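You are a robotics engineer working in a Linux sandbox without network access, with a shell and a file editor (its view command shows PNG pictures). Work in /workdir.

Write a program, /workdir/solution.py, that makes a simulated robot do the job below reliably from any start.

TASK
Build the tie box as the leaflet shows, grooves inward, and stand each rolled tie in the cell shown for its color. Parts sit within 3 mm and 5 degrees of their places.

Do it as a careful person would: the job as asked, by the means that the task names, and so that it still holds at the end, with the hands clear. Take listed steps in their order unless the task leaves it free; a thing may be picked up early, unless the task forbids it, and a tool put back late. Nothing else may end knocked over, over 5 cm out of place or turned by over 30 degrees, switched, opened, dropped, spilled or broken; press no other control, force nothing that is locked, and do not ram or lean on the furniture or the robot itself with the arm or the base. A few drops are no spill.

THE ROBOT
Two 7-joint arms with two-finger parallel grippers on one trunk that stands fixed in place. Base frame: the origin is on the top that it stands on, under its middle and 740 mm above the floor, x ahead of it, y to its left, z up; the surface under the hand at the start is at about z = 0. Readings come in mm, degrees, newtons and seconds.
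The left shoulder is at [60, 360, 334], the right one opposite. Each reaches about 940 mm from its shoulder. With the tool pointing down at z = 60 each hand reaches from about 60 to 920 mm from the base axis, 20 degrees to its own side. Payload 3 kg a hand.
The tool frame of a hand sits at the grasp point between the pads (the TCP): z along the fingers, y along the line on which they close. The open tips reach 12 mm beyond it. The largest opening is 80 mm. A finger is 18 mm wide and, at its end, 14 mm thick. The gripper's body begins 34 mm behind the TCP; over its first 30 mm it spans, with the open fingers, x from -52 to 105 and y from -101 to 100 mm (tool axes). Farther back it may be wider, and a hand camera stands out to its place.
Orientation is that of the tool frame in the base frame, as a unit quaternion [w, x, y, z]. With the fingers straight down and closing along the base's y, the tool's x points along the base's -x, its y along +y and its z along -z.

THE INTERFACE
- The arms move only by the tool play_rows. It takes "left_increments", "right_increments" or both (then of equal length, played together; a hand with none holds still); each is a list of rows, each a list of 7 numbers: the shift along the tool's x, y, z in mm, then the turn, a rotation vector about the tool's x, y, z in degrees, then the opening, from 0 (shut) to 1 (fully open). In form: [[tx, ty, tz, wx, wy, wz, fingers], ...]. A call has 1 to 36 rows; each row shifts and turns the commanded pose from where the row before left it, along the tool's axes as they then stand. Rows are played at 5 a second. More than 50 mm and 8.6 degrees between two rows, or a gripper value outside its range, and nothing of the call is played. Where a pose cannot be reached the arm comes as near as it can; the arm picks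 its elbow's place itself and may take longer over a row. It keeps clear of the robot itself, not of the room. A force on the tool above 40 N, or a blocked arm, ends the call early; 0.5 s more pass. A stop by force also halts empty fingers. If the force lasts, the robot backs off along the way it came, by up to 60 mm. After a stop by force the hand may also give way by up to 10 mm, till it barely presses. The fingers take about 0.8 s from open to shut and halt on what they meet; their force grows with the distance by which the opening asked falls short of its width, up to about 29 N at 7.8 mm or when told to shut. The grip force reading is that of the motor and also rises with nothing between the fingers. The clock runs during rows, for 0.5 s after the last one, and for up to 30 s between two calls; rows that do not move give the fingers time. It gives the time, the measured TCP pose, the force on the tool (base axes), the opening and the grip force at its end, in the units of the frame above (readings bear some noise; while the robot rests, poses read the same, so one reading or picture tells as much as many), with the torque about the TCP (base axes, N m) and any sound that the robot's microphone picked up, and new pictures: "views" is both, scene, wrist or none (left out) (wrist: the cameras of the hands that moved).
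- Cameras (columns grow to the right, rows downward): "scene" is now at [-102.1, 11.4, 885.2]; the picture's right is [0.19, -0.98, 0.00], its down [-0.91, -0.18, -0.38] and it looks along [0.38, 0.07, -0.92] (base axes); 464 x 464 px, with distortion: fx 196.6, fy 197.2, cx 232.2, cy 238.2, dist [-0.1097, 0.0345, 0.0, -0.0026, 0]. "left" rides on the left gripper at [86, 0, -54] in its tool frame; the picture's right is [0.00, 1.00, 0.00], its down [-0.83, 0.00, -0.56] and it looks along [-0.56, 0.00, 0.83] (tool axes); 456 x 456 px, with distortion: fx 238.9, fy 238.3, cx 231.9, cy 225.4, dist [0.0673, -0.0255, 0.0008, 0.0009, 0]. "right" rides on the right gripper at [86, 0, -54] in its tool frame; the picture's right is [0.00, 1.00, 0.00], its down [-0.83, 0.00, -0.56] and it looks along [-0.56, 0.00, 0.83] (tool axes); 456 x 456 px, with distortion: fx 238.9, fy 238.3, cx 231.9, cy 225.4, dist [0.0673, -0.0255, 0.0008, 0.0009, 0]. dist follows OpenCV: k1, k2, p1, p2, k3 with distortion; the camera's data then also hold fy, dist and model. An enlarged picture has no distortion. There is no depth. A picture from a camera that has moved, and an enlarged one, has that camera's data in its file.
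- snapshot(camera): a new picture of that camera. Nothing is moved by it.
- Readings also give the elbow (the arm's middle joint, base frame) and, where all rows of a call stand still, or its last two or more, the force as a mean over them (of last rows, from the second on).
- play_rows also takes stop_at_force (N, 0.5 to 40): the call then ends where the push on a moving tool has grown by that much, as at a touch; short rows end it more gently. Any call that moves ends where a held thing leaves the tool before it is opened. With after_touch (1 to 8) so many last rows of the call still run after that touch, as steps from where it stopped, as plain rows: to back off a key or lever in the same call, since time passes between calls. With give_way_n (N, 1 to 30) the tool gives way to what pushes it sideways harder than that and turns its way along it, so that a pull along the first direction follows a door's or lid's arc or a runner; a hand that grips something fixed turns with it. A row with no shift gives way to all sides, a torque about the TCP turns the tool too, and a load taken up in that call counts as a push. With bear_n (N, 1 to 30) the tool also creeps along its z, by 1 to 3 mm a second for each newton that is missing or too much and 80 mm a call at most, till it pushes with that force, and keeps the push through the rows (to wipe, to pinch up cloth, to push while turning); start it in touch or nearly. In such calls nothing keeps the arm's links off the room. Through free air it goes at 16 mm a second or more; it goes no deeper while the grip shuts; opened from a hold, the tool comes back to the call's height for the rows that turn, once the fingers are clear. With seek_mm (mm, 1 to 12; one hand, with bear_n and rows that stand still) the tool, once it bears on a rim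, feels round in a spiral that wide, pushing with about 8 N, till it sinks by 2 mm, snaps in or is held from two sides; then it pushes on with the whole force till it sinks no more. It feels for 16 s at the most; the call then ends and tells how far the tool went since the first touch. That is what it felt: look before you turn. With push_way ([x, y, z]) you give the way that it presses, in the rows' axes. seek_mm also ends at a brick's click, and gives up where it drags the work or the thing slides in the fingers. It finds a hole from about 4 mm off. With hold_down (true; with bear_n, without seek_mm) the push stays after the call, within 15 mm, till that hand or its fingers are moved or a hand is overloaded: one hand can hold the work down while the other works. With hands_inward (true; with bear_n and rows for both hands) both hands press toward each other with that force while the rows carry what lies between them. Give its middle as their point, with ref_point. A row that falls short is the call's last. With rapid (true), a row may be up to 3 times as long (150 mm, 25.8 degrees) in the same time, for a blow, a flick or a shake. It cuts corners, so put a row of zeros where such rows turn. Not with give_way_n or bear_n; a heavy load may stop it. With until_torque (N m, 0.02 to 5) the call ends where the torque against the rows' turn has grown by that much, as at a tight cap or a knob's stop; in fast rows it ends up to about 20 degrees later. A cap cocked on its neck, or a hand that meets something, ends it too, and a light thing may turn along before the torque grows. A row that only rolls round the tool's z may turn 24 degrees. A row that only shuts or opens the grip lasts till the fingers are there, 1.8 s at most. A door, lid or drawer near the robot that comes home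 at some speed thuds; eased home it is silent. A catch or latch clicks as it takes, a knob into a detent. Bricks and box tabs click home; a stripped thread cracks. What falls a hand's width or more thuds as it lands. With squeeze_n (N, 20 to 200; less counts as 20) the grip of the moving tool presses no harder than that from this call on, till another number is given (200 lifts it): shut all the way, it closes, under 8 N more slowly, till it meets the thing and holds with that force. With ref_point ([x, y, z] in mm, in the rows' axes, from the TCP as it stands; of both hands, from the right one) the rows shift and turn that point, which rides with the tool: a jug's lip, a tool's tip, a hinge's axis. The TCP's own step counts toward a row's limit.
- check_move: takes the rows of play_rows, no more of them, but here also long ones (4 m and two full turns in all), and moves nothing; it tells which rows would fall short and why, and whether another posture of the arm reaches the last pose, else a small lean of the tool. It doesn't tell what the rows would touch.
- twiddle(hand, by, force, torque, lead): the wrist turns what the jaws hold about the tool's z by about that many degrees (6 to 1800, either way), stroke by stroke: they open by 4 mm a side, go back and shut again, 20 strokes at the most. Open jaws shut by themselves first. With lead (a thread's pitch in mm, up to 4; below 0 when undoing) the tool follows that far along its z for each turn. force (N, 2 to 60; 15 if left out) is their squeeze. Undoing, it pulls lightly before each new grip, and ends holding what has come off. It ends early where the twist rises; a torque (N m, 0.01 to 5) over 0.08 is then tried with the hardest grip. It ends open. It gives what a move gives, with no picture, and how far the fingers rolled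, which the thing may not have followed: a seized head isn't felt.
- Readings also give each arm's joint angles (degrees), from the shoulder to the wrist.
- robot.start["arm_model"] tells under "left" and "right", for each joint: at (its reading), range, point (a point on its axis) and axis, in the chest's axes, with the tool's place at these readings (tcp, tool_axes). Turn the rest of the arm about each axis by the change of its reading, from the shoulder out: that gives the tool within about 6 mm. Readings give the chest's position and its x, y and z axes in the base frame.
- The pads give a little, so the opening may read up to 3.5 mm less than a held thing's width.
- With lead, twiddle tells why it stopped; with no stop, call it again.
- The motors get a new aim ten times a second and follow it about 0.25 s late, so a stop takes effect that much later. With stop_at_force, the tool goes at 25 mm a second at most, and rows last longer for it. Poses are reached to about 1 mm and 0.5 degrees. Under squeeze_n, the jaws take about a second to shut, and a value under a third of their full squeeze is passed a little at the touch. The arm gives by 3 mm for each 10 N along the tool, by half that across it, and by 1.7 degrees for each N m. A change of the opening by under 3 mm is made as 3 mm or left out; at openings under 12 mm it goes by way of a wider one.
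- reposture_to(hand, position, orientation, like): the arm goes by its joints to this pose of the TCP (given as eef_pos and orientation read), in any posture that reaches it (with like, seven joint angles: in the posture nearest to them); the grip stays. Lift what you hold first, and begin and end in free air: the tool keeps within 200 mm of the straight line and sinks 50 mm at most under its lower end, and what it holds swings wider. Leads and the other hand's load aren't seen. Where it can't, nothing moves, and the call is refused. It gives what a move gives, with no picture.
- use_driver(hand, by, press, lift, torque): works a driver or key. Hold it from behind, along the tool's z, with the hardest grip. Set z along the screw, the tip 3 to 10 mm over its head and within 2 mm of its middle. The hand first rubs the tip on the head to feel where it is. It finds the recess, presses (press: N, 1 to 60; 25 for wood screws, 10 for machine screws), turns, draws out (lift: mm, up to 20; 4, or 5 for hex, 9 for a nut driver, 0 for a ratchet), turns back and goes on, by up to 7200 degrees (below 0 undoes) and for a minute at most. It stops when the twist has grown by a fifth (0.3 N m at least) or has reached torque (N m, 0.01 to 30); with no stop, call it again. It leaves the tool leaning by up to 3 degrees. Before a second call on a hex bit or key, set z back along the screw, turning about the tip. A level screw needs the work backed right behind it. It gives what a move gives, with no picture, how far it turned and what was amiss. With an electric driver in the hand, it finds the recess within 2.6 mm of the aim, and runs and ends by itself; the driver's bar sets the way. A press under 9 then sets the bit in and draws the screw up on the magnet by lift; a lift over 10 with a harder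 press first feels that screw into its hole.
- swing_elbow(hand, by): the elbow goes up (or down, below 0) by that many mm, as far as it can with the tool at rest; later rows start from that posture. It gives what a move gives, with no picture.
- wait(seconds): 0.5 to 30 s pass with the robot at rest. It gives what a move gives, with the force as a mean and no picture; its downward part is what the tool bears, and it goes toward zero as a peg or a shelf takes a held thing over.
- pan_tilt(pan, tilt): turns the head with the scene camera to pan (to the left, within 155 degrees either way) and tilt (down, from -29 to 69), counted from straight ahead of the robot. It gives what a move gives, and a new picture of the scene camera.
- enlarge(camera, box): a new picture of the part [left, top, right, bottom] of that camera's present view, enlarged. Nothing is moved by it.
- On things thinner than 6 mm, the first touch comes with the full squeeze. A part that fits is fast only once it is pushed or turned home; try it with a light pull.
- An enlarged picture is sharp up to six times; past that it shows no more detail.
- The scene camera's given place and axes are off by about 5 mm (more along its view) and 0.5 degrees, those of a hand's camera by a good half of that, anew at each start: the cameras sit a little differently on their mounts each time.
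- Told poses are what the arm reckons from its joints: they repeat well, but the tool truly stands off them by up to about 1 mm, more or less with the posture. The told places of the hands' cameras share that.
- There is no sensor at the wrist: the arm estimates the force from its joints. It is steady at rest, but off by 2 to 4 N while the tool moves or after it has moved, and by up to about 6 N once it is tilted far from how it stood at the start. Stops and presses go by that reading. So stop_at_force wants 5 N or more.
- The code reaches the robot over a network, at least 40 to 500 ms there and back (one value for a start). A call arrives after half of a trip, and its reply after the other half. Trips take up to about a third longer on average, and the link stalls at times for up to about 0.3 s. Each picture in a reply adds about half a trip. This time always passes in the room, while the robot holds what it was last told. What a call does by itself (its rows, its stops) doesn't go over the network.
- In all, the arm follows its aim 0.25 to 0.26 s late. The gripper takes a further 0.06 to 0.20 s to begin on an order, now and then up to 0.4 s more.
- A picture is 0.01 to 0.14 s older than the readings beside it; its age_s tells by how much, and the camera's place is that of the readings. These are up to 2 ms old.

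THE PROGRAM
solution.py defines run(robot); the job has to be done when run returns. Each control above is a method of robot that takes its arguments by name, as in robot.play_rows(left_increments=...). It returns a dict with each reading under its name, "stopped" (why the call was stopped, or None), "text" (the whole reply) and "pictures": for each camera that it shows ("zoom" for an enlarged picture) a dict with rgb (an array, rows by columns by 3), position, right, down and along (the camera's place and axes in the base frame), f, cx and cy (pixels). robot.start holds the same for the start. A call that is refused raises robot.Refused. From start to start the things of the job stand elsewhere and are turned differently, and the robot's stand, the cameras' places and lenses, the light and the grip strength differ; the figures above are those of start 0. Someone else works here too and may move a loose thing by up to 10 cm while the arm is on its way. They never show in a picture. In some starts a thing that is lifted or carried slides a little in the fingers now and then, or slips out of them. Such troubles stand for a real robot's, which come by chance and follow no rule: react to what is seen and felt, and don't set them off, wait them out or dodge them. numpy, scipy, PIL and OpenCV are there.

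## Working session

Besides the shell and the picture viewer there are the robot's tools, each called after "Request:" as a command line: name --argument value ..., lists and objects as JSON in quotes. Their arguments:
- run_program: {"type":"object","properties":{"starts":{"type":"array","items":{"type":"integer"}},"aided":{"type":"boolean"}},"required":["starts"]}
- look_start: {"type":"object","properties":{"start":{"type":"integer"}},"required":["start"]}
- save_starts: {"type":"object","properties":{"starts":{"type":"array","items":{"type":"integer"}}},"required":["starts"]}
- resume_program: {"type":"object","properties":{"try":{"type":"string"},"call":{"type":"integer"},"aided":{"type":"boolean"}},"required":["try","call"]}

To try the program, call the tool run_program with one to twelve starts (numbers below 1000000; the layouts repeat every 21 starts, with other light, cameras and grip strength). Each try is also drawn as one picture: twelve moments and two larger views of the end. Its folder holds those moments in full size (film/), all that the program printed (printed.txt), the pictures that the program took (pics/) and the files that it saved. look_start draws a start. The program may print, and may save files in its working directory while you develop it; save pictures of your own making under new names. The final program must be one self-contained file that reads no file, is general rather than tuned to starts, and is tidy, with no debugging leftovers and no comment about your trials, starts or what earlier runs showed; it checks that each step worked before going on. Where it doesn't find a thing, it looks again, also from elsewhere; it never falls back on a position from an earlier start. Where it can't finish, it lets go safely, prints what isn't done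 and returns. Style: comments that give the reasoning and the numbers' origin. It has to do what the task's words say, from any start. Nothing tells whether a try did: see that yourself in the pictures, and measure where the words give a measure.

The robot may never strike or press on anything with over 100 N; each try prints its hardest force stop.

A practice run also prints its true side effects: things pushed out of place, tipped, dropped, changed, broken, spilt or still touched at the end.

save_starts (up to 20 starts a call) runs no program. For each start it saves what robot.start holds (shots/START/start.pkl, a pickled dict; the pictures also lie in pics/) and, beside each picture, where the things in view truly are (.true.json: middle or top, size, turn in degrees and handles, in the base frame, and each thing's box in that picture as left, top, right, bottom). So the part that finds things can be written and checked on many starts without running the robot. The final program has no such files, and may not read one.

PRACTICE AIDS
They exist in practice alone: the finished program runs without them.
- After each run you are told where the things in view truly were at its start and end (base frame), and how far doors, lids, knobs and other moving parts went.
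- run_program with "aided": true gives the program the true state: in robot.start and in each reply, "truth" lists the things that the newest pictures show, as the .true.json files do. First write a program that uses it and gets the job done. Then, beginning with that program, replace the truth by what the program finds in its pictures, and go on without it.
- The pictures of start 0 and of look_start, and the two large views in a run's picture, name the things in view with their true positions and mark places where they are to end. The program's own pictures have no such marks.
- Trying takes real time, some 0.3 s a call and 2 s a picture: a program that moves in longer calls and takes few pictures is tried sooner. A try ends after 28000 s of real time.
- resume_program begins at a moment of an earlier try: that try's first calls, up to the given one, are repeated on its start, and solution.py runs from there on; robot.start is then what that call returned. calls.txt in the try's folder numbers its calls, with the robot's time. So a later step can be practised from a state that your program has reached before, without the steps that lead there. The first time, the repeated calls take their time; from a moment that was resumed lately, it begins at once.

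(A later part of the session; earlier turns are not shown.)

```bash
cd /workdir && cat src/h*.py
```

```text
# ---------------------------------------------------------------------------------------------- building

def rim_of(shape):
    """How far above its place a part's foot meets what it goes into: peg, posts or walls."""
    return 14 if shape is POST else 60 if shape.thickness == 9 else 50


def ends_of(shape):
    return lattice((-shape.half[0], shape.half[0]), [0], [0])


def between_pads(shape, T):
    """The nearest pose to T, in the tool frame, in which a part lies flat and midway between the pads."""
    across = T[:3, :3] @ T[1, :3].round()
    R = Rotation.from_rotvec(np.cross(across, (0, 1, 0))).as_matrix() @ T[:3, :3]
    return frame((T @ shape.middle)[:3, 3] * (1, 0, 1), R) @ inv(shape.middle)


# Offsets to try where a part catches: it has 0.5 mm of play to each side.
SIDEWAYS = 0, 0, .5, -.5, 0, .9, -.9, .3, -.3, 1.3, -1.3, .6, -.6, 1.8, -1.8
AROUND = np.vstack([(0, 0), circle(.7, 4), circle(1.2, 8)[1::2], circle(1.4, 4)])
WORTH_ADJUSTING = .65    # of the task's tolerance; the rest is about what the measuring may be off by


class Builder(Lookout):
    """Takes parts and puts them into the box."""

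    def seated(self):
        return [thing for thing in self.things if thing.seat is not None]

    def put_base(self, pose):
        self.base.pose = pose
        for thing in self.seated():
            thing.pose = pose @ thing.seat

    def find_box(self, picture, reach=0, least=.5):
        """Measures the base with all that is built on it as one piece; tells whether `least` of its edges agree."""
        parts = [self.base] + [thing for thing in self.seated() if not thing.shape.round]
        shape, solids, pose = together(parts, self.base.pose), self.hiders(*parts), self.base.pose
        if reach:
            pose = search(picture, shape, level(pose), (reach, reach, 0, 0, 0, reach / 3), solids)[1]
        # Height and tilt are left as free as the arm's told pose is unsure.
        pose, share, length = fit([picture], shape, pose, (3, 3, .4, .08, .08, .3), solids, level(pose))
        log('  box %.2f %d' % (share, length), difference(self.base.pose, pose), 'z %.2f tilt %.2f' % (pose[2, 3], tilt_of(pose)))  #D
        if share > least:
            self.put_base(pose)
        return share > least

    def find_load(self, hand, picture, reach=0):
        """Measures how the held part lies between the pads; tells whether that worked.

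        It turns there under a light touch but hardly slides, and seen from above the two look much alike.
        So a slide, of up to `reach` mm, is believed only where it explains the picture clearly better.
        """
        thing = hand.held
        thing.pose, solids = hand.pose @ hand.gripped, self.hiders(thing)
        shape, start = together([thing], hand.pose), hand.pose @ hand.in_hand @ inv(hand.gripped)
        pose, share, length = fit([picture], shape, start, (.15, .3, .15, .1, 3, .1), solids, hand.pose)
        slid = False
        if reach:
            for guess in start, *(search(picture, shape, start, (r, 0, r, 0, r, 0), solids)[1] for r in (reach / 2, reach)):
                prior = hand.pose @ motion(difference(hand.pose, guess) * (1, 0, 1, 0, 1, 0))
                other = fit([picture], shape, guess, (3, .3, 3, .1, 3, .1), solids, prior)
                if other[2] > (1 if slid else 1.1) * length:
                    (pose, share, length), slid = other, True
        log('  load %.2f %d' % (share, length), difference(hand.pose, pose), 'SLID' * slid)  #D
        if share > .5:
            hand.in_hand = inv(hand.pose) @ pose @ hand.gripped
            if slid:
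                hand.gripped = between_pads(thing.shape, hand.in_hand)
        return share > .5

    def find_seat(self, thing, picture):
        """Measures how a part sits in the box.  Returns how well it shows: over 0.6 if well, under 0.4 if it is gone."""
        solids = self.hiders(thing)
        if thing.shape.round:
            pose, score = find_roll(picture, thing.pose, 10, solids)
            score *= 1.5
        else:
            # Height and lean hardly show from above, so they are held at those of a part that is home.
            pose, score, length = fit([picture], thing.shape, thing.pose, (1, 1, .05, .1, .05, 2), solids,
                                      self.base.pose @ level(thing.seat, FLOOR))
            score = min(score, length / 160)
        if score > .6:
            thing.pose, thing.seat = pose, inv(self.base.pose) @ pose
        log('  seat', thing.name, '%.2f' % score, score > .6, difference(thing.place, thing.seat))  #D
        return score

    def inspect(self):
        """Measures each part of the box from above, and from other sides those that are not seen well."""
        scores, found = dict.fromkeys(self.seated(), 0), False
        for rank in range(4):
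            hand = self.go_and_see(apply(self.base.pose, ring(PEGS, (FLOOR, 72))), 270, [self.base] + self.seated(), rank)
            picture = self.shoot(hand, apply(self.base.pose, ring(rectangle(140, 105), (0, 72))))
            # If the box has been moved, the felt's edges may pass for the base's; so at first only a very good fit counts.
            if self.find_box(picture, 6, .55 if rank else .72) or self.find_box(picture, 15, .72):
                scores, found = {thing: max(score, self.find_seat(thing, picture)) for thing, score in scores.items()}, True
                self.put_base(level(self.base.pose))
                if min(scores.values(), default=1) > .6:
                    return
            else:
                self.put_base(self.search_moved([self.base] + self.seated(), self.base.pose))
        if not found:
            raise Trouble('cannot find the box')
        for thing, score in scores.items():
            if score < .45:
                self.forget(thing)

    def fitted(self, shape, place):
        """Where a part enters best, given how the parts that it goes into really stand."""
        if shape is POST:    # outward within its play, which leaves the walls more room
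            return place @ frame((-.25, -.25, 0))
        if shape.round:
            return place
        ends = apply(place, ends_of(shape) + (0, 0, 50))
        for end in ends:
            holder = min(self.seated(), key=lambda thing: thing.shape.hull[0].moved(thing.place).distance(end))
            end[:] = apply(holder.seat @ inv(holder.place), end)
        return upright(*ends.mean(0)[:2], FLOOR, np.degrees(np.arctan2(*(ends[1] - ends[0])[1::-1])))

    def home(self, shape, place):
        """Where a part is pushed home.  A board draws its holders to the middle of their play, but a cross divider
        has to meet the slot of the long one."""
        if shape is BOARDS['cross divider']:
            long, = self.named('long divider')
            return frame((long.seat @ inv(long.place) @ place - place)[:3, 3] * (1, 1, 0)) @ place
        return place if shape.long else self.fitted(shape, place)

    def take(self, thing, move):
        """Picks a part up as planned; False if things turn out to stand so that the plan no longer holds."""
        hand, shape, width = move.hand, thing.shape, span(thing.shape, move.grip)
        hand.grip(opening(shape, move.grip))
        self.travel(hand, move.pick[0])
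        picture = self.shoot(hand)
        self.take_stock(hand, [picture])
        if thing in self.racked() and not self.find_rack(picture, 4, 1):
            self.search_rack()
            return False
        if thing not in self.things or not self.confirm(hand, thing):
            return False
        source = most_like(shape, thing.pose, move.source)
        grasp, off = source @ move.grip, difference(move.source, source)
        above = frame((move.pick[1] - move.source @ move.grip)[:3, 3]) @ grasp
        way = np.array([grasp + share * (above - grasp) for share in (0, .2, .4, .7, 1)])
        if norm(off[:3]) > 15 or norm(off[3:]) > 8 or self.space(hand, hand.width, [thing]).hand_gap(way).min() < -1:
            return False
        if shape.long and width > shape.thickness:    # its edges are thin, so the fingertips go down to what it lies on
            grasp = grasp @ frame((0, 0, 2.5))
        if not self.close_on(hand, above, grasp, width):
            self.forget(thing)
            return False
        self.things.remove(thing)
        hand.hold(thing, between_pads(shape, inv(hand.pose) @ source), width)
        hand.move(above)
        return True

    @staticmethod
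    def close_on(hand, above, grasp, width):
        """Comes down from `above` and grips something of that width; False, and back up, if that is not what it meets."""
        before = hand.opening
        hand.move(above)
        hand.trim(.5)
        if hand.move(grasp, stop_at_force=8) or norm((hand.pose - grasp)[:3, 3]) < 5:
            hand.grip(0)
            log('gripped', hand.width, difference(grasp, hand.pose), hand.force)  #D
            if abs(hand.width - width + 1) < 3:
                return True
            hand.grip(before)
        log('MISSED', difference(grasp, hand.pose))  #D
        hand.move(above)
        return False

    def let_go(self, hand, pose, lift):
        """Leaves the held part at that pose and withdraws by the shift `lift`."""
        thing, hand.held = hand.held, None
        thing.pose = pose
        self.things.append(thing)
        hand.grip(hand.span + LET_GO)
        hand.move(frame(lift) @ hand.aim)

    def watch(self, hand, reach=0):
        """Measures the held part and the box in one picture, so that errors of the arm and camera cancel."""
        if hand.has_lost_its_part():
            raise Trouble(f'the {hand.held.name} has slipped out')
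        picture = self.shoot(hand)
        # A tie has no sharp outline, and with 7 mm of room to each side its pose at the grip is good enough.
        if not (hand.held.shape.round or self.find_load(hand, picture, reach) or self.find_load(hand, picture, 12)):
            raise Trouble(f'lost sight of the {hand.held.name}')
        if not (self.find_box(picture, reach) or self.find_box(picture, 10)):
            raise Trouble('lost sight of the box')

    def offset(self, hand, seat, point):
        """How far a point of the held part is from where it would be at `seat`, in the part's axes."""
        return apply(inv(self.base.pose @ seat) @ hand.pose @ hand.in_hand, point) - point

    def carry(self, hand, *seats, **options):
        """Moves the held part through these poses in the base's frame."""
        return hand.move(*[self.base.pose @ seat @ inv(hand.in_hand) for seat in seats], **options)

    def hover(self, hand, path, point, tolerances):
        """Brings a point of the held part just above the rim; path(h) is the part's pose with that point h above it.

        The joints stick and slip, which scatters each approach by about 0.3 mm.  So it is repeated till one is good,
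        always from above, since the joints then do not jump as they go on downward.
        """
        for _ in range(12):
            self.carry(hand, *map(path, (9, 6, 4, 2.5)))
            if (np.abs(self.offset(hand, path(2.5), point)) < tolerances).all():
                self.watch(hand)
                if (np.abs(self.offset(hand, path(2.5), point)) < tolerances).all():
                    return
            log('  hover', self.offset(hand, path(2.5), point))  #D
            hand.trim(.5)

    def enter(self, hand, path, point, tolerances, nudges):
        """Pecks till a point of the held part has gone past the rim; path(h) is its pose with that point h above it."""
        for nudge in nudges:
            def nudged(height):
                return path(height) @ frame((*nudge, 0))

            self.hover(hand, nudged, point, tolerances)
            before = self.offset(hand, path(0), point)  #D
            self.carry(hand, nudged(-4.5), stop_at_force=8)
            self.watch(hand)
            after = self.offset(hand, path(0), point)  #D
            log('PECK', hand.held.name, np.array(point), nudge, before, after, 'IN' if after[2] < -2.3 else 'BLOCKED', hand.force)  #D
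            if self.offset(hand, path(0), point)[2] < -2.3:
                return
            self.carry(hand, nudged(6))
            self.watch(hand, 4)
        raise Trouble(f'the {hand.held.name} does not go in')

    def enter_board(self, hand, rim):
        """Sets a board into its grooves one end at a time, since each has only 0.5 mm of play to either side.

        The far end, which the camera cannot see, goes in first and short of its groove's bottom.  It is then pushed
        against that bottom, whose post or wall yields a little, and that leaves the near end room to swing down.
        """
        half = hand.held.shape.half
        way = -np.sign(hand.in_hand[0, 0])
        far = way * np.array([half[0], 0, 0])

        def sloping(along, far_height, near_height):
            slope = way * np.degrees(np.arcsin((near_height - far_height) / 2 / half[0]))
            return rim @ frame(far + (way * along, 0, far_height), rot(1, slope)) @ frame(-far)

        nudges = [(0, side) for side in SIDEWAYS]
        self.enter(hand, lambda height: sloping(-half[1] / 2.8, height, height + 11), far, (.7, .25, 1), nudges)
        self.enter(hand, lambda height: sloping(.8, -5.5, height), -far, (.5, .25, 1), nudges)

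    def lower(self, hand, seat):
        """Pushes the held part home.  Where it catches, it is lifted a little and set aside by a part of its play."""
        def height():    # straight below the pads, where it does not change if the part turns between them
            return self.offset(hand, seat, inv(hand.in_hand)[:3, 3] * (1, 0, 0))[2]

        shape = hand.held.shape
        for nudge in AROUND[:9]:
            nudged = seat @ frame((*nudge, 0))
            slowly = [z for z in (5, 3.5, 2, .5, -1, -2) if z < height()]    # for a soft landing
            self.carry(hand, *[raised(nudged, z) for z in (height(), *slowly)], stop_at_force=8)
            self.watch(hand)
            log('LOWER', nudge, '%.1f' % height(), hand.force, bool(hand.stopped))  #D
            log('  ends', self.offset(hand, seat, ends_of(hand.held.shape)).ravel())  #D
            if height() < (10 if shape.round else 1.8):    # a tie may have slid down in the fingers unseen
                return
            self.carry(hand, raised(nudged, np.clip(rim_of(shape) - 3, height() + 1.5, height() + 6)), stop_at_force=12)
            self.watch(hand, 6)
        raise Trouble(f'the {hand.held.name} does not go home')

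    def insert(self, hand, move, place):
        """Carries the held part to its place in the box and leaves it there; tells whether it then shows there."""
        thing, shape = hand.held, hand.held.shape
        self.travel(hand, move.place[0])
        self.watch(hand, 6)
        place = most_like(shape, place, inv(self.base.pose) @ move.target)
        rim, seat = raised(self.fitted(shape, place), rim_of(shape)), self.home(shape, place)
        if shape.long:
            self.enter_board(hand, rim)
        elif shape is POST:    # the peg's tip is tapered
            self.enter(hand, lambda height: raised(rim, height), np.zeros(3), (.6, .6, 1), 1.7 * AROUND)
        else:
            self.hover(hand, lambda height: raised(rim, height + 2), np.zeros(3), (.8, .8, 2))
        self.lower(hand, seat)
        thing.place, thing.seat = place, seat
        self.let_go(hand, self.base.pose @ seat, (move.place[1] - move.target @ move.grip)[:3, 3])
        return self.review(hand, thing)

    def review(self, hand, thing):
        """Measures a part of the box from just above it; tells whether it shows well."""
        picture = self.shoot(hand)
        seen = self.find_box(picture, 2) and self.find_seat(thing, picture) > .6
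        self.put_base(level(self.base.pose))
        return seen

    @staticmethod
    def fault(thing):
        """How badly a part sits, as a share of the 3 mm and 5 degrees that the task allows."""
        off = difference(thing.place, thing.seat)
        return max(norm(off[:3]) / 3, norm(off[3:]) / 5)

    def adjust(self, thing):
        """Takes hold of a part that sits badly in the box and sets it right."""
        shape, goal = thing.shape, self.base.pose @ thing.place
        # The jaws close square to the part's place, which turns a twisted post back; there they stay over the walls.
        square = frame(thing.pose[:3, 3] + (0, 0, 13 * (shape is POST)), goal[:3, :3])
        grasps = [(cost, same @ grip) for cost, grip in grips(shape) for same in same_poses(shape, square)]
        width = shape.thickness + LET_GO + 2 * (shape is POST)
        hand, grasp, (posture, above) = self.approach(grasps, width, [thing], 72)
        log('===== adjust', thing.name, hand and hand.name, difference(thing.place, thing.seat))  #D
        if hand is None:
            return
        hand.grip(width)
        self.travel(hand, posture)
        before = thing.pose
        self.review(hand, thing)
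        grasp, above = (frame((thing.pose - before)[:3, 3]) @ pose for pose in (grasp, above))
        if self.fault(thing) < WORTH_ADJUSTING or not self.close_on(hand, above, grasp, shape.thickness):
            return
        shift = (self.base.pose @ thing.place - thing.pose)[:3, 3]
        if shape.round:
            hand.move(raised(grasp, 3), frame(shift + (0, 0, 3)) @ grasp)
        hand.move(frame(shift - (0, 0, 1.5)) @ grasp, step=1.5, stop_at_force=10)
        hand.grip(width)
        hand.move(frame(shift) @ above)
        thing.seat = thing.place
        self.put_base(self.base.pose)
        self.review(hand, thing)

    def tidy(self):
        """Checks every part of the box and sets right those that have used up most of their tolerance."""
        for last in False, False, False, True:
            self.inspect()
            faulty = [thing for thing in self.seated() if self.fault(thing) > (1 if last else WORTH_ADJUSTING)]
            if not faulty:
                return
            if last:
                raise Trouble('not seated: ' + ', '.join(thing.name for thing in faulty))
            for thing in faulty:
                self.adjust(thing)
```

```bash
cd /workdir && cat src/i*.py; cat dev/log.py dev/main.py dev/drop.py dev/drill.py dev/mkresume.py dev/replay.py tmp/ed.py
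```

```text
# ---------------------------------------------------------------------------------------------- making room

STANDING = [np.eye(3)]


def lying(shape):
    """The quarter turns that lay a part on its side."""
    return [rot(axis, angle) for axis in ((0,) if shape.long else (0, 1)) for angle in (90, -90)]


class Mover(Builder):
    """Moves things on the table: out of the hands' way, or back on their feet."""

    def ways_to_rest(self, hand, shape, grip, turns, but=()):
        """Where the hand can leave a part after one of these turns, best first: (cost, posture, pose above, part's pose)."""
        space = self.space(hand, span(shape, grip) + LET_GO, but)
        poses = [upright(*spot, 0, yaw) @ shape.resting(R) for spot in self.free_spots(shape, 6) for yaw in range(0, 360, 30) for R in turns]
        ways = [(*space.way_down(raised(pose, 3) @ grip, 60), pose) for pose in poses]
        return sorted((way for way in ways if way[1] is not None), key=lambda way: way[0])

    def set_down(self, hand, goal=None):
        """Stands the held part on the table, so that it can be carried on to `goal` well, or else lays it there."""
        thing, shape, grip = hand.held, hand.held.shape, inv(hand.gripped)
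        ways = self.ways_to_rest(hand, shape, grip, STANDING)
        if goal is not None:
            ways = sorted(ways[:24:2], key=lambda way: way[0] + self.plan(Thing(thing.name, shape, way[3]), [goal])[0].cost)
        ways = ways or self.ways_to_rest(hand, shape, grip, lying(shape))
        if not ways:
            raise Trouble(f'no room to put the {thing.name} down')
        _, posture, above, pose = ways[0]
        log('===== set down', thing.name, hand.name, round(ways[0][0]), pose[:2, 3], yaw_of(pose), 'tilt %.0f' % tilt_of(pose))  #D
        self.travel(hand, posture)
        lift = (above - pose @ grip)[:3, 3]
        if not shape.round:
            self.find_load(hand, self.shoot(hand), 6) or self.find_load(hand, self.shoot(hand), 15)
        grasp = pose @ inv(hand.in_hand)
        hand.move(raised(grasp, 14), stop_at_force=12)
        hand.move(raised(grasp, -6), step=2, stop_at_force=8)
        log('down', (hand.pose @ hand.in_hand - pose)[:3, 3], hand.force)  #D
        self.let_go(hand, frame((hand.pose - grasp)[:3, 3] * (1, 1, 0)) @ pose, lift)
        self.confirm(hand, thing)

    def plan_handover(self, giver):
        """How the other hand can take a board by its faces from one that holds it by its edges.

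        Both lean toward each other, 82 mm apart along the board, which leaves 36 mm between the grippers.
        Returns the giver's posture, the taker's grip, and its posture and pose before it closes in.
        """
        taker, shape, held = self.other(giver), giver.held.shape, inv(giver.gripped)
        along = held[0, 3] - 82 * np.sign(held[0, 3])
        grips = turned(frame((along, 0, shape.height - 10), FINGERS_DOWN), (0, 180))
        space, options = self.space(giver, giver.width, load=load_spheres(shape, giver.gripped)), []
        for x, z, yaw, roll in itertools.product((350, 450, 550), (180, 270), range(0, 360, 30), (30, 45, 60)):
            pose = frame((x, 0, z), rot(2, yaw) @ rot(0, -roll * np.sign(held[1, 2])))
            if space.hand_gap(pose @ held) > 30:
                options += [(cost + z / 10 + abs(roll - 45) / 2, q, pose) for cost, q in space.best_postures(pose @ held, 1)]
        best = np.inf, None
        for cost, q, pose in sorted(options, key=lambda option: option[0]):
            for grip in grips * int(cost + 30 < best[0]):
                more, *way = self.space(taker, HANDOVER_OPENING, other=giver.spheres(q)).way_down(pose @ grip, 40)
                best = min(best, (cost + more, q, grip, *way), key=lambda option: option[0])
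        if best[1] is None:
            raise Trouble(f'cannot hand the {giver.held.name} over')
        log('===== hand over', giver.name, round(best[0]), best[1], best[3], best[4][:3, 3])  #D
        return best[1:]

    def hand_over(self, giver):
        """Passes a board that is held by its edges, and so cannot be stood up, to the other hand."""
        taker, thing, shape = self.other(giver), giver.held, giver.held.shape
        q, grip, posture, _ = self.plan_handover(giver)
        self.travel(giver, q)
        self.find_load(giver, self.shoot(giver), 6)
        taker.grip(HANDOVER_OPENING)
        self.go(taker, posture)
        pictures, pose = [self.shoot(hand) for hand in self.hands], giver.pose @ giver.in_hand
        pose, share, length = fit(pictures, shape, pose, (2, 2, 2, 1, 1, 3), [])
        log('  handed %.2f %d' % (share, length), difference(giver.pose @ giver.in_hand, pose))  #D
        if share < .5 or not self.close_on(taker, pose @ grip @ frame((0, 0, -50)), pose @ grip, shape.thickness):
            raise Trouble(f'the {taker.name} hand does not get hold of the {thing.name}')
        giver.held = None
        taker.hold(thing, between_pads(shape, inv(taker.pose) @ pose), shape.thickness)
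        giver.grip(giver.span + 14)
        giver.move(giver.aim @ frame((0, 0, -45)))
        return taker

    def plan_lift(self, thing, but=()):
        """The best way to take a part in order to stand it on the table."""
        shape = thing.shape
        if tilt_of(thing.pose) < 50:
            return self.plan(thing, [thing.pose], but)[0]
        moves = [self.plan(thing, [thing.pose], but, [grip])[0] for grip in turning_grips(shape)]
        moves = sorted((move for move in moves if move.hand), key=lambda move: move.cost)
        return next((move for move in moves if shape.long or self.ways_to_rest(move.hand, shape, move.grip, STANDING, [thing])),
                    moves[0] if moves else Move())

    def set_aside(self, thing, goal=None):
        """Moves a part to a free spot; False if no hand can take it."""
        move = self.plan_lift(thing)
        log('===== set aside', thing.name, move.hand and (move.hand.name, round(move.cost), move.grip[:3, 3], move.grip[:3, 2]))  #D
        if move.hand and self.take(thing, move):
            by_edges = thing.shape.long and move.hand.span > thing.shape.thickness
            self.set_down(self.hand_over(move.hand) if by_edges else move.hand, goal)
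        return bool(move.hand)

    def make_room(self, things, spots, possible):
        """Sets aside one of the things near the spots, if `possible(some things)` says that it helps to be rid of them."""
        nearest = sorted(things, key=lambda thing: norm(thing.spot - np.array(spots)).min())[:5]
        for count in range(1, len(nearest) + 1):
            if possible(nearest[:count]) and any(self.set_aside(thing) for thing in nearest[:count][::-1]):
                return True
        return False

    def clear_away(self, part, goal=None):
        """Gets a part out to a free spot, or does what comes first for that."""
        others = [thing for thing in self.spare() if thing is not part]
        if not (self.set_aside(part, goal) or self.make_room(others, [part.spot], lambda but: self.plan_lift(part, but).hand)):
            raise Trouble(f'cannot reach the {part.name}')

    def plan_slide(self):
        """The peg and the shift that draw the base away from the arms' feet, if a peg stands too near one for the hands.

        It is pulled nearly along the diagonal through that peg, so that it trails without turning.
        """
        def crowding(pose):    # about the cost of planning a post onto the worst peg
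            feet = np.array([hand.arm.shoulder[:2] for hand in self.hands] + [(0, 0)])
            return max(200 - norm(apply(pose, ring(PEGS, [0]))[:, None, :2] - feet).min(), 0) ** 2 / 50

        fixed = [thing for thing in self.things if thing is not self.base and thing not in self.loose()]
        best = crowding(self.base.pose) - 10, None, None
        for peg, angle, distance in itertools.product(ring(PEGS, [0]), (0, -12, 12, -24, 24), (30, 42, 60, 80, 100)):
            shift = distance * rot(2, angle) @ self.base.pose[:3, :3] @ peg / norm(peg)
            cost = crowding(frame(shift) @ self.base.pose) + .2 * distance + .2 * abs(angle) + 30 * (distance > 45)
            if cost < best[0] and not self.in_the_way(shift, fixed):
                best = min(best, (cost + 15 * len(self.in_the_way(shift, self.loose())), peg, shift), key=lambda option: option[0])
        return best[1:]

    def in_the_way(self, shift, things):
        """Those of the things that the base would come near if it slid by the shift."""
        points = apply(self.base.pose, lattice(np.linspace(-127, 127, 27), np.linspace(-91, 91, 19), [10]))
        points = np.vstack([points + shift / 2, points + shift])
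        return [thing for thing in things if min(solid.distance(points).min() for solid in thing.solids) < 9]

    def slide_base(self):
        """Draws the base out by a peg if the hands need more room, or clears its way; False if there is nothing to do."""
        peg, shift = self.plan_slide()
        if peg is None:
            return False
        log('===== slide', peg, shift)  #D
        self.kept_free = [self.base.solids[0].moved(frame(share * shift)) for share in (.5, 1)]
        if self.in_the_way(shift, self.loose()):
            return any(self.set_aside(thing) for thing in self.in_the_way(shift, self.loose()))
        space = self.space(self.hands[0], 20, [self.base])
        grasps = [(lean, self.base.pose @ frame(peg + (0, 0, FLOOR + 15 + lean / 8), rot(2, yaw) @ FINGERS_DOWN @ rot(1, lean)))
                  for lean in (0, 15, 30) for yaw in range(0, 360, 90)]
        hand, grasp, (posture, above) = self.approach([(cost, grasp) for cost, grasp in grasps if space.hand_gap(frame(shift) @ grasp) > 3], 20, [self.base])
        if hand is None:
            return False
        hand.grip(20)
        self.travel(hand, posture)
        before = self.base.pose
        if not self.find_box(self.shoot(hand), 6):
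            raise Trouble('lost sight of the base')
        grasp, above = (level(self.base.pose) @ inv(before) @ pose for pose in (grasp, above))
        if self.close_on(hand, above, grasp, 8):
            hand.move(frame(shift) @ grasp, stop_at_force=18)
            self.put_base(level(hand.pose @ inv(grasp) @ self.base.pose))
            hand.grip(20)
            hand.move(frame((above - grasp)[:3, 3]) @ hand.aim)
        self.inspect()
        return True


# ---------------------------------------------------------------------------------------------- the job

class Job(Mover):
    """Works through the leaflet's steps, and tries again after a mishap."""

    def __init__(self, robot):
        super().__init__(robot)
        self.steps = list(STEPS)    # those for the ties are added once the leaflet is read
        self.goal = None            # where the part in hand is bound for

    def open_steps(self):
        """The steps that are not done yet, each with its free places."""
        def free(name, place):
            return not any(thing.name == name and norm((thing.place - place)[:3, 3]) < 1 for thing in self.seated())

        steps = [(name, [place for place in places if free(name, place)]) for name, places in self.steps]
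        return [(name, places) for name, places in steps if places]

    def adopt(self):
        """Counts a part as built in if it has dropped into a place of its own, and checks it there."""
        for thing, (name, places) in itertools.product(self.spare(), self.open_steps()):
            for place in places * (thing.name == name):
                seat, rough = inv(self.base.pose) @ thing.pose, 4 if thing.shape.round else 1
                place = most_like(thing.shape, place, seat)
                off = difference(place, seat)
                if norm(off[:3]) < 2.5 * rough and norm(off[3:]) < 8 * rough:
                    thing.place, thing.seat = place, place @ frame((*off[:2], 0))
                    log('===== adopt', name, off)  #D
                    return self.inspect()

    def fill(self, parts, places):
        """Puts one of the parts into one of the places, or makes room for that."""
        moves = [self.plan(thing, [self.base.pose @ place for place in places]) for thing in parts]
        costs = np.minimum([[move.cost for move in row] for row in moves], 1e4)
        i, j = min(zip(*linear_sum_assignment(costs)), key=lambda pair: costs[pair])
        part, move, self.goal = parts[i], moves[i][j], self.base.pose @ places[j]
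        if move.hand is None:
            others = [thing for thing in self.loose() if thing is not part]
            if not self.make_room(others, [part.spot, self.goal[:2, 3]], lambda but: self.plan(part, [self.goal], but)[0].hand):
                self.clear_away(part, self.goal)    # to where another grip is possible
            return
        log('=====', part.name, move.hand.name, round(move.cost), 'lean %.0f' % np.degrees(np.arcsin(move.grip[2, 0])), move.grip[:3, 3], places[j][:2, 3])  #D
        if self.take(part, move):
            seen = self.insert(move.hand, move, places[j])
            if not seen or part.shape.long or part.shape is POST and len(places) == 1:    # the next board goes by these measures
                self.inspect()

    def advance(self):
        """Does the next thing that the box needs; False if it needs nothing more."""
        self.search_table()
        self.adopt()
        astray = [thing for thing in self.spare() if thing.fallen or self.base.solids[0].distance(np.r_[thing.spot, 9]) < 10]
        if not astray and len(self.spare()) in (len(TIES), 0):    # the box stands, or it is full
            self.tidy()
        if self.missing() or not self.open_steps():
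            return bool(self.missing())
        name, places = self.open_steps()[0]
        if astray and (astray[0].name != name or tilt_of(astray[0].pose) > (6 if astray[0].shape.round else 50)):
            self.clear_away(astray[0], self.base.pose @ places[0] if astray[0].name == name else None)
        elif astray or self.seated() or not self.slide_base():
            self.fill(astray[:1] or [thing for thing in self.spare() if thing.name == name], places)
        return True

    def free_hands(self):
        """Brings the hands up and clear, and puts down what they hold."""
        for hand in self.hands:
            hand.settle()
            if hand.has_lost_its_part():
                log('DROPPED', hand.held.name, hand.pose[:3, 3])  #D
                self.leads.append((2, (hand.pose @ hand.in_hand @ hand.held.shape.middle)[:2, 3]))
                hand.held = None
        for hand in self.hands:
            hand.aim, lift = hand.pose, (165 if hand.held else 125) - hand.pose[2, 3]
            if not (hand.held or hand.opening):
                hand.grip(hand.width + LET_GO)
            if lift > 0:
                try:
                    hand.move(raised(hand.pose, lift), stop_at_force=15)
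                except Trouble:    # no room straight up: back along the fingers
                    hand.move(hand.pose @ frame((0, 0, -min(lift, 60))), stop_at_force=15)
        for hand in self.hands:
            if hand.held:
                self.set_down(hand, self.goal)

    def persist(self, step, *repairs):
        """Does a step; if it goes wrong, does the repairs and tries again, six times in all."""
        for attempt in range(6):
            try:
                for repair in repairs * bool(attempt):
                    repair()
                return step()
            except (Trouble, self.robot.Refused, ValueError) as trouble:
                log('TROUBLE', traceback.format_exc(-2))  #D
                print(f'{trouble}; looking again')
        raise Trouble('a step keeps failing')

    def prepare(self):
        self.persist(self.withdraw, self.free_hands)
        self.persist(self.survey, self.free_hands)
        colours = self.persist(self.read_leaflet, self.free_hands)
        self.steps += [(colour + ' tie', [cell]) for colour, cell in zip(colours, CELLS)]

    def build(self):
        counts = []
        while self.persist(self.advance, self.free_hands, self.follow_leads, self.inspect):
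            counts.append(len(self.seated()))
            if len(counts) - np.argmax(counts) > 15:
                raise Trouble('no part has gone in for a long time')
        self.persist(self.park, self.free_hands)

    def stand_down(self):
        """Leaves the hands empty and clear.  A part that has no free spot is lowered where it is, not dropped."""
        try:
            self.free_hands()
        except Trouble:
            for hand in self.hands:
                if hand.held:
                    hand.move(raised(hand.pose, -hand.pose[2, 3]), stop_at_force=8)
                    self.let_go(hand, hand.pose @ hand.in_hand, (0, 0, 80))
        self.park()


def run(robot):
    job = Job(robot)
    try:
        job.prepare()
        job.build()
        print('The box is built and each tie stands in its cell.')
    except Exception as trouble:    # whatever it is, the hands must not be left holding or touching anything
        log(traceback.format_exc())  #D
        undone = [f'{len(places)} x {name}' for name, places in job.open_steps()] + ['the ties'] * (len(job.steps) == len(STEPS))
        print(f'Giving up: {trouble}.  Not done: {", ".join(undone) or "the last check"}.')
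        try:
            job.stand_down()
        except (Trouble, robot.Refused) as trouble:
            print(f'The arms stay where they are: {trouble}.')


import pickle, time, traceback
np.set_printoptions(precision=2, suppress=True, linewidth=220)
LOG = open('log.txt', 'w')
def log(*a):
    print(*a, file=LOG, flush=True)
class Spy:
    def __init__(self, robot):
        self._r, self.start, self.Refused, self.n, self.pic = robot, robot.start, robot.Refused, 0, 0
    def __getattr__(self, name):
        f = getattr(self._r, name)
        def call(**k):
            self.n += 1
            try:
                r = f(**k)
            except self._r.Refused as e:
                log(f'#{self.n} {name} REFUSED', str(e)[:200], np.array(k.get('like', 0))); raise
            if name == 'reposture_to':
                q = np.array(r[k['hand'] + '_joint angles'])
                log(f'#{self.n} t{r["t"]:.0f} rep {k["hand"][0]}', np.array(k['position']).round(), q.round(), 'OFF %.1f' % np.abs(q - k['like']).max() if np.abs(q - k['like']).max() > 2 else '', r['stopped'] or '')
            elif name == 'play_rows':
                h = 'left' if 'left_increments' in k else 'right'; rows = np.array(k[h + '_increments'])
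                log(f'#{self.n} t{r["t"]:.0f} rows {h[0]} {len(rows)}', np.array(r[h + '_eef_pos']), 'F', np.array(r[h + '_wrist_force']), 'w', r[h + '_width'], 
                    *[l[:160] for l in r['text'].split('\n') if not re.match(r'[\w ,]+: [\[\d-]', l) and l.strip() and 'as was asked' not in l][:3], 'STOP' * bool(r['stopped']))
            elif name == 'wait':
                pass
            elif name == 'enlarge':
                log(f'#{self.n} pic', k['camera'], k['box'])
            return r
        return call

_shoot=Lookout.shoot
STATES=open('states.pkl','wb')
def _sh(self,hand=None,points=None):
    p=_shoot(self,hand,points)
    pickle.dump(dict(call=self.robot.n,hand=hand and hand.name,pose=p.pose,told=p.told,spheres=p.spheres,screens=[(s.pose,s.half,s.radius,m) for s,m in p.screens],
        things=[(t.name,t.pose,t.place,t.seat) for t in self.things],hands=[(h.pose,h.q,h.width,h.held and h.held.name,h.in_hand) for h in self.hands],gripped=[h.gripped for h in self.hands]),STATES); STATES.flush()
    return p
Lookout.shoot=_sh
_cal=calibrate
def calibrate(camera,pictures,base,*a):
    r,v=_cal(camera,pictures,base,*a); n=len(v)*6
    log('CAL',camera.name,v[0],'base',base.pose[:3,3],round(yaw_of(base.pose),2),'px',np.median(np.abs(r.fun[:-n])).round(3),len(r.fun),'own',np.abs(v[2:]).max(0))

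# ---- snapshots of the whole state, for resuming
import io, zlib, base64
SHAPES={'post':POST,'base':BASE,'rack':RACK,'leaflet':LEAFLET,'can':CAN,**BOARDS,**TIES}
SNAPS=open('snaps.pkl','wb')
class _P(pickle.Pickler):
    def persistent_id(s,o):
        if isinstance(o,Spy): return ('robot',)
        if isinstance(o,Shape): return next((('shape',k) for k,v in SHAPES.items() if v is o),None)
        if isinstance(o,np.ndarray) and o.ndim==3 and o.shape[0]>400: return ('img',o.shape)
        if isinstance(o,type) and o.__name__ in globals() and globals()[o.__name__] is o: return ('class',o.__name__)
    def reducer_override(s,o):
        if type(o).__name__ in ('Thing','Hand','Arm','Camera','Picture','Solid'): return (object.__new__,(type(o),),o.__dict__)
        return NotImplemented
def snap(job,what):
    b=io.BytesIO(); _P(b,4).dump((job.__dict__,)); pickle.dump((job.robot.n,what,zlib.compress(b.getvalue())),SNAPS); SNAPS.flush(); log('SNAP',job.robot.n,what)
def unsnap(blob,robot):
    class U(pickle.Unpickler):
        def persistent_load(s,p):
            return robot if p[0]=='robot' else SHAPES[p[1]] if p[0]=='shape' else globals()[p[1]] if p[0]=='class' else np.zeros(p[1],np.float32)
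    job=Job.__new__(Job); job.__dict__.update(U(io.BytesIO(zlib.decompress(blob))).load()[0]); return job
def _wrap(name):
    f=getattr(Job,name)
    def g(self,*a):
        snap(self,name); return f(self,*a)
    setattr(Job,name,g)
_wrap('advance'); _wrap('free_hands')


_run=run
def run(robot):
    _run(Spy(robot))

# ---- practice only: lets parts fall on purpose, to exercise the recovery
RNG=np.random.default_rng(0); CHANCE=0; DROPPED=set()
def fall(hand,way):
    way=way/norm(way)*RNG.uniform(10,32); d=hand.aim[:3,:3].T@way
    rows=[[*map(float,d),0,0,0,o] for o in (0,0,(hand.span+12)/80)]+[[*map(float,d/3),0,0,0,(hand.span+12)/80]]+[[0]*6+[(hand.span+12)/80]]*2
    hand.read(hand.robot.play_rows(**{hand.name+'_increments':rows}))
    hand.read(hand.robot.play_rows(**{hand.name+'_increments':[[0]*7]*3})); hand.aim=hand.pose; hand.posture=None; hand.fuse=None
    log('FORCED DROP',hand.held.name,hand.pose[:3,3],way)
    raise Trouble('forced drop')
_rep=Hand.reposture
def _reposture(self,q,depth=0):
    if self.held and getattr(self,'fuse',None) is not None and not depth:
        a,b=self.pose[:3,3],self.arm.tool(q)[:3,3]; d=norm((b-a)[:2])
        if d>self.fuse:
            part=self.q+(q-self.q)*self.fuse/d
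            if self.fuse>5: _rep(self,part)
            fall(self,(b-a)*(1,1,0))
        self.fuse-=d
    _rep(self,q,depth)
Hand.reposture=_reposture
_ins=Builder.insert
def _insert(self,hand,move,place):
    hand.fuse=None; key=(hand.held.name,len(self.seated()))
    if key not in DROPPED and RNG.random()<CHANCE:
        DROPPED.add(key)
        hand.fuse=RNG.uniform(0,.9)*norm((hand.pose-move.place[1])[:2,3])
    try: _ins(self,hand,move,place)
    finally: hand.fuse=None
Builder.insert=_insert
def seed(robot):
    global RNG
    RNG=np.random.default_rng(int(abs(np.sum(robot.start['right_eef_pos'])*10+robot.start['pictures']['scene']['f']*1000)))

def drill(job,names):
    """drops each of these parts on its way and stands it up again"""
    def restore():
        job.search_table()
        astray=[t for t in job.spare() if t.fallen or job.base.solids[0].distance(np.r_[t.spot,9])<10]
        if astray: job.clear_away(astray[0])
        return bool(astray)
    def restore_all():
        for _ in range(8):
            snap(job,'drill')
            if not job.persist(restore,job.free_hands,job.follow_leads,job.inspect): return True
    for name in names:
        if not restore_all(): return log('GAVE UP')
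        parts=[t for t in job.spare() if t.name==name or name=='tie' and t.shape.round]; RNG.shuffle(parts)
        for t in parts:
            m=job.plan(t,[t.pose])[0]
            if m.hand and job.take(t,m): break
        else: continue
        ways=job.ways_to_rest(m.hand,t.shape,m.grip,STANDING)
        ways.sort(key=lambda w:-norm((w[2]-m.hand.pose)[:2,3])+5*w[0])
        m.hand.fuse=RNG.uniform(.1,.8)*norm((ways[0][2]-m.hand.pose)[:2,3])
        try:
            job.travel(m.hand,ways[0][1]); m.hand.fuse=None; job.set_down(m.hand)
        except Trouble: job.free_hands()
    restore_all(); job.park()
def run(robot):
    seed(robot); job=Job(Spy(robot))
    try:
        job.prepare(); drill(job,NAMES[RNG.integers(len(NAMES))])
    except Exception as e:
        log(traceback.format_exc()); print('FAILED',repr(e))
NAMES=[['corner post','short wall','tie','cross divider'],['long wall','tie','corner post','long divider'],['tie','cross divider','corner post','long wall']]
import sys,pickle,base64
run,call=sys.argv[1],int(sys.argv[2]); body=sys.argv[3] if len(sys.argv)>3 else None
f=open(f'/workdir/runs/{run}/snaps.pkl','rb')
while True:
    n,what,blob=pickle.load(f)
    if n==call: break
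body=body or ('job.free_hands(); job.follow_leads(); job.inspect(); ' if what=='free_hands' else '')+'job.build()'
open('/workdir/dev/resume.py','w').write(f'''
BLOB={base64.b85encode(blob)!r}
def run(robot):
    robot=Spy(robot); robot.n={call}; job=unsnap(base64.b85decode(BLOB),robot)
    try:
        {body}
    except Exception as e:
        log(traceback.format_exc()); print('FAILED',repr(e))
''')
print(what,len(blob))
import sys,glob,pickle,builtins; sys.path.insert(0,'/workdir/dev')
builtins.log=print
from util import *; from truth import *; from draw import *
SH={'corner post':POST,'base':BASE,'rack':RACK,'leaflet':LEAFLET,'spray can':CAN,**BOARDS,**{c+' tie':s for c,s in TIES.items()}}
class R: pass
class Run:
    def __init__(s,run):
        s.dir=f'/workdir/runs/{run}'; s.st={}; f=open(s.dir+'/states.pkl','rb')
        fs=sorted(glob.glob(s.dir+'/pics/*zoom.png'),key=lambda f:int(f.split('/')[-1].split('_')[0]))
        for fn in fs:
            try: d=pickle.load(f)
            except EOFError: break
            d['file']=fn; s.st[d['call']]=d
        s.start=start(0)
    def at(s,call):
        d=s.st[call]; r=R(); r.start=s.start; j=Job(r); p=Picture(load(d['file'])); p.pose=d['pose']; p.told=d['told']; p.spheres=d['spheres']
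        p.screens=[(Solid(a,b,c),m) for a,b,c,m in d['screens']]
        for n,T,place,seat in d['things']:
            t=Thing(n,SH[n],T); t.place,t.seat=place,seat; j.things.append(t)
            if n in('base','rack','leaflet'): setattr(j,n,t)
        hand=None
        for h,(T,q,w,held,ih) in zip(j.hands,d['hands']):
            h.pose,h.q,h.width,h.in_hand=T,q,w,ih
            if held: h.held=Thing(held,SH[held],T@ih)
            if h.name==d['hand']: hand=h
        for h,g in zip(j.hands,d.get('gripped',[])): h.gripped=g
        return j,hand,p
def show(j,h,p,scale=2):
    ts=[j.base]+j.seated()
    if h and h.held: h.held.pose=h.pose@h.in_hand; ts.append(h.held)
    return draw(p,ts,scale)
def sub(f,a,b,n=1):
    f='/workdir/src/'+{'a':'a_head','b':'b_arm','c':'c_hand','d':'d_things','e':'e_vision','f':'f_plan','g':'g_look','h':'h_build'}.get(f,f)+'.py'
    s=open(f).read(); assert s.count(a)>=1,(f,a); assert n!=1 or s.count(a)==1,('many',f,a); open(f,'w').write(s.replace(a,b))
```

```bash
cd /workdir && ls runs | tail -20; for r in runs/021_*; do echo "== $r"; grep -E '=====|FORCED|DROPPED|FALLEN|anyhow|MISSED|FLIPPED|handed|^down|TROUBLE|Trouble|Error' $r/log.txt | cut -c1-190 | head -48; done
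```

```text
019_start2
019_start4
019_start7
019_start9
020_start21
020_start22
020_start24
020_start26
020_start27
020_start29
020_start31
020_start32
020_start33
020_start34
020_start35
020_start36
021_start0
021_start10
021_start3
021_start5
== runs/021_start0
FORCED DROP long wall [562.7 476.  141.1] [ 19.41 -10.13  -0.  ]
DROPPED long wall [562.7 476.  141.1]
FALLEN? long wall [559.85 507.29] 0.16 [563.21 519.25] tilt 2
  anyhow 0.60 2136 
FALLEN long wall 0.09 (array([560.6 , 521.73,  18.67]), array([ 0.08, -0.06,  0.99]), np.float64(98.99351483290742))
FORCED DROP blue tie [ 457.7 -378.7  159. ] [14.46 -0.29  0.  ]
DROPPED blue tie [ 457.7 -378.7  159. ]
FALLEN? blue tie [ 458.26 -377.66] 0.39 [ 443.99 -382.2 ] tilt 1
FALLEN blue tie 0.36 (array([ 449.29, -377.43,   28.19]), array([ 0.09, -0.  ,  1.  ]), np.float64(-74.53601739544067))
FORCED DROP corner post [434.3 135.  141.5] [-11.66  23.31   0.  ]
DROPPED corner post [434.3 135.1 141.5]
FALLEN? corner post [434.12 135.38] 0.21 [445.95 123.48] tilt 179
  anyhow 0.35 1000 [1, 1, 1]
FALLEN corner post 0.23 False
FORCED DROP long divider [646.5  30.2 482.6] [ -1.9  -23.35  -0.  ]
DROPPED long divider [646.5  30.2 482.6]
FALLEN? long divider [632.62   8.19] 0.78 [457.64  29.74] tilt 89
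  anyhow 0.91 3360 
FALLEN long divider 1.13 (array([463.65,  27.09,   2.5 ]), array([ 0., -1., -0.]), np.float64(-89.97710146087472))
===== set aside long divider None
TROUBLE Traceback (most recent call last):
    raise Trouble(f'cannot reach the {part.name}')
<run_path>.Trouble: cannot reach the long divider
===== set aside long divider None
TROUBLE Traceback (most recent call last):
    raise Trouble(f'cannot reach the {part.name}')
<run_path>.Trouble: cannot reach the long divider
===== set aside long divider None
TROUBLE Traceback (most recent call last):
    raise Trouble(f'cannot reach the {part.name}')
<run_path>.Trouble: cannot reach the long divider
===== set aside long divider None
TROUBLE Traceback (most recent call last):
    raise Trouble(f'cannot reach the {part.name}')
<run_path>.Trouble: cannot reach the long divider
===== set aside long divider None
TROUBLE Traceback (most recent call last):
    raise Trouble(f'cannot reach the {part.name}')
<run_path>.Trouble: cannot reach the long divider
===== set aside long divider None
TROUBLE Traceback (most recent call last):
    raise Trouble(f'cannot reach the {part.name}')
<run_path>.Trouble: cannot reach the long divider
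    raise Trouble('a step keeps failing')
<run_path>.Trouble: a step keeps failing
== runs/021_start10
FORCED DROP long wall [506.9 372.1 364.6] [ 12.06 -27.93   0.  ]
DROPPED long wall [506.9 372.1 364.6]
FALLEN? long wall [522.27 367.06] 1.13 [447.   282.38] tilt 105
  anyhow 0.94 3780 
FALLEN long wall 1.15 (array([450.85, 283.57,   4.5 ]), array([0., 1., 0.]), np.float64(84.82381131690396))
===== set aside long wall None
TROUBLE Traceback (most recent call last):
    raise Trouble(f'cannot reach the {part.name}')
<run_path>.Trouble: cannot reach the long wall
===== set aside long wall None
TROUBLE Traceback (most recent call last):
    raise Trouble(f'cannot reach the {part.name}')
<run_path>.Trouble: cannot reach the long wall
===== set aside long wall None
TROUBLE Traceback (most recent call last):
    raise Trouble(f'cannot reach the {part.name}')
<run_path>.Trouble: cannot reach the long wall
===== set aside long wall None
TROUBLE Traceback (most recent call last):
    raise Trouble(f'cannot reach the {part.name}')
<run_path>.Trouble: cannot reach the long wall
===== set aside long wall None
TROUBLE Traceback (most recent call last):
    raise Trouble(f'cannot reach the {part.name}')
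<run_path>.Trouble: cannot reach the long wall
===== set aside long wall None
TROUBLE Traceback (most recent call last):
    raise Trouble(f'cannot reach the {part.name}')
<run_path>.Trouble: cannot reach the long wall
    raise Trouble('a step keeps failing')
<run_path>.Trouble: a step keeps failing
== runs/021_start3
FORCED DROP blue tie [ 386.4 -204.8  184.3] [ 16.1  -24.79   0.  ]
DROPPED blue tie [ 386.5 -204.8  184.3]
FALLEN? blue tie [ 369.22 -206.64] 0.39 [ 325.16 -175.63] tilt 12
FALLEN blue tie 0.35 (array([ 334.35, -180.53,   15.99]), array([ 0.07, -0.  ,  1.  ]), np.float64(-141.92227391283163))
FORCED DROP cross divider [410.7 -49.8 186.3] [  0.84 -13.55  -0.  ]
DROPPED cross divider [410.7 -49.8 186.3]
FALLEN? cross divider [433.81 -53.85] 1.48 [415.49 -24.49] tilt 96
  anyhow 0.91 2732 
FALLEN cross divider 1.50 (array([415.62, -25.05,   2.5 ]), array([ 0., -1.,  0.]), np.float64(-1.9122889506195209))
===== set aside cross divider ('right', 57, array([-35. , -11.2,  23. ]), array([0., 1., 0.]))
===== hand over right 83 [ 40.15  29.82   1.69 100.23  10.3  109.02 100.  ] [ 71.25 -14.09  -5.13 148.06 -38.31  56.3   31.  ] [291.26  19.55 251.18]
  handed 0.96 1180 [ 0.02 -0.05  0.    0.23 -0.03 -0.27]
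===== set down cross divider left 18 [ 440. -360.] 119.99999999999999 tilt 0
down [ 0.47 -0.04  0.06] [-0.4 -0.6  1.8]
FORCED DROP corner post [ 295.3 -123.6  170.9] [-23.71  -8.26  -0.  ]
DROPPED corner post [ 295.3 -123.6  170.9]
FALLEN? corner post [ 295.36 -123.56] 0.64 [ 275.15 -129.85] tilt 79
  anyhow 0.88 4500 [0, 0, 0]
FALLEN corner post 0.74 (array([ 277.04, -126.31,   12.  ]), array([-0.,  1., -0.]), np.float64(-76.1939646712959))
===== set aside corner post ('left', 55, array([ 0.  ,  4.64, 48.87]), array([-0.  , -0.93, -0.37]))
===== set down corner post left 15 [445.98 -75.  ] -120.00000000000001 tilt 90
down [0.32 0.3  0.12] [0.9 1.9 0.7]
===== set aside corner post ('left', 45, array([ 0.  ,  4.64, 48.87]), array([-0.  , -0.93, -0.37]))
===== set down corner post left 14 [445.98 -75.  ] -120.00000000000001 tilt 90
down [0.41 0.62 0.24] [1.3 1.6 0.3]
FALLEN? corner post [ 456. -224.] 0.65 [ 447.15 -212.74] tilt 87
  anyhow 0.87 3752 [0, 0, 0]
FALLEN corner post 0.71 (array([ 447.21, -210.94,   12.  ]), array([ 0.,  1., -0.]), np.float64(65.18649929569327))
===== set aside corner post ('left', 45, array([ 0.  ,  4.64, 48.87]), array([-0.  , -0.93, -0.37]))
===== set down corner post left 14 [445.98 -75.  ] -120.00000000000001 tilt 90
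down [0.69 0.06 0.16] [ 0.2 -1.4  1.5]
===== set aside corner post None
===== set aside yellow tie ('left', 0, array([ 0.,  0., 66.]), array([ 0.,  0., -1.]))
===== set down yellow tie left 0 [480. 560.] -59.99999999999999 tilt 0
down [0.57 0.36 0.4 ] [-0.2 -1.   0.5]
===== set aside corner post ('right', 38, array([ 0.  ,  4.64, 48.87]), array([-0.  , -0.93, -0.37]))
===== set down corner post right 4 [ 500. -180.] 29.999999999999996 tilt 0
down [0.09 0.02 0.08] [-0.4  2.7  4.4]
FALLEN? blue tie [152. -96.] 0.55 [ 351.55 -193.36] tilt 142
FALLEN blue tie 0.41 (array([ 340.67, -176.34,   10.74]), array([ 0.09, -0.  ,  1.  ]), np.float64(-32.640643300018084))
===== set aside corner post ('left', 45, array([ 0.  ,  4.64, 48.87]), array([-0.  , -0.93, -0.37]))
===== set down corner post left 31 [380.   0.] -149.99999999999997 tilt 0
down [-0.16 -0.56  0.19] [-2.1 -0.8 -2.1]
IndexError: list index out of range
== runs/021_start5
IndexError: list index out of range
```

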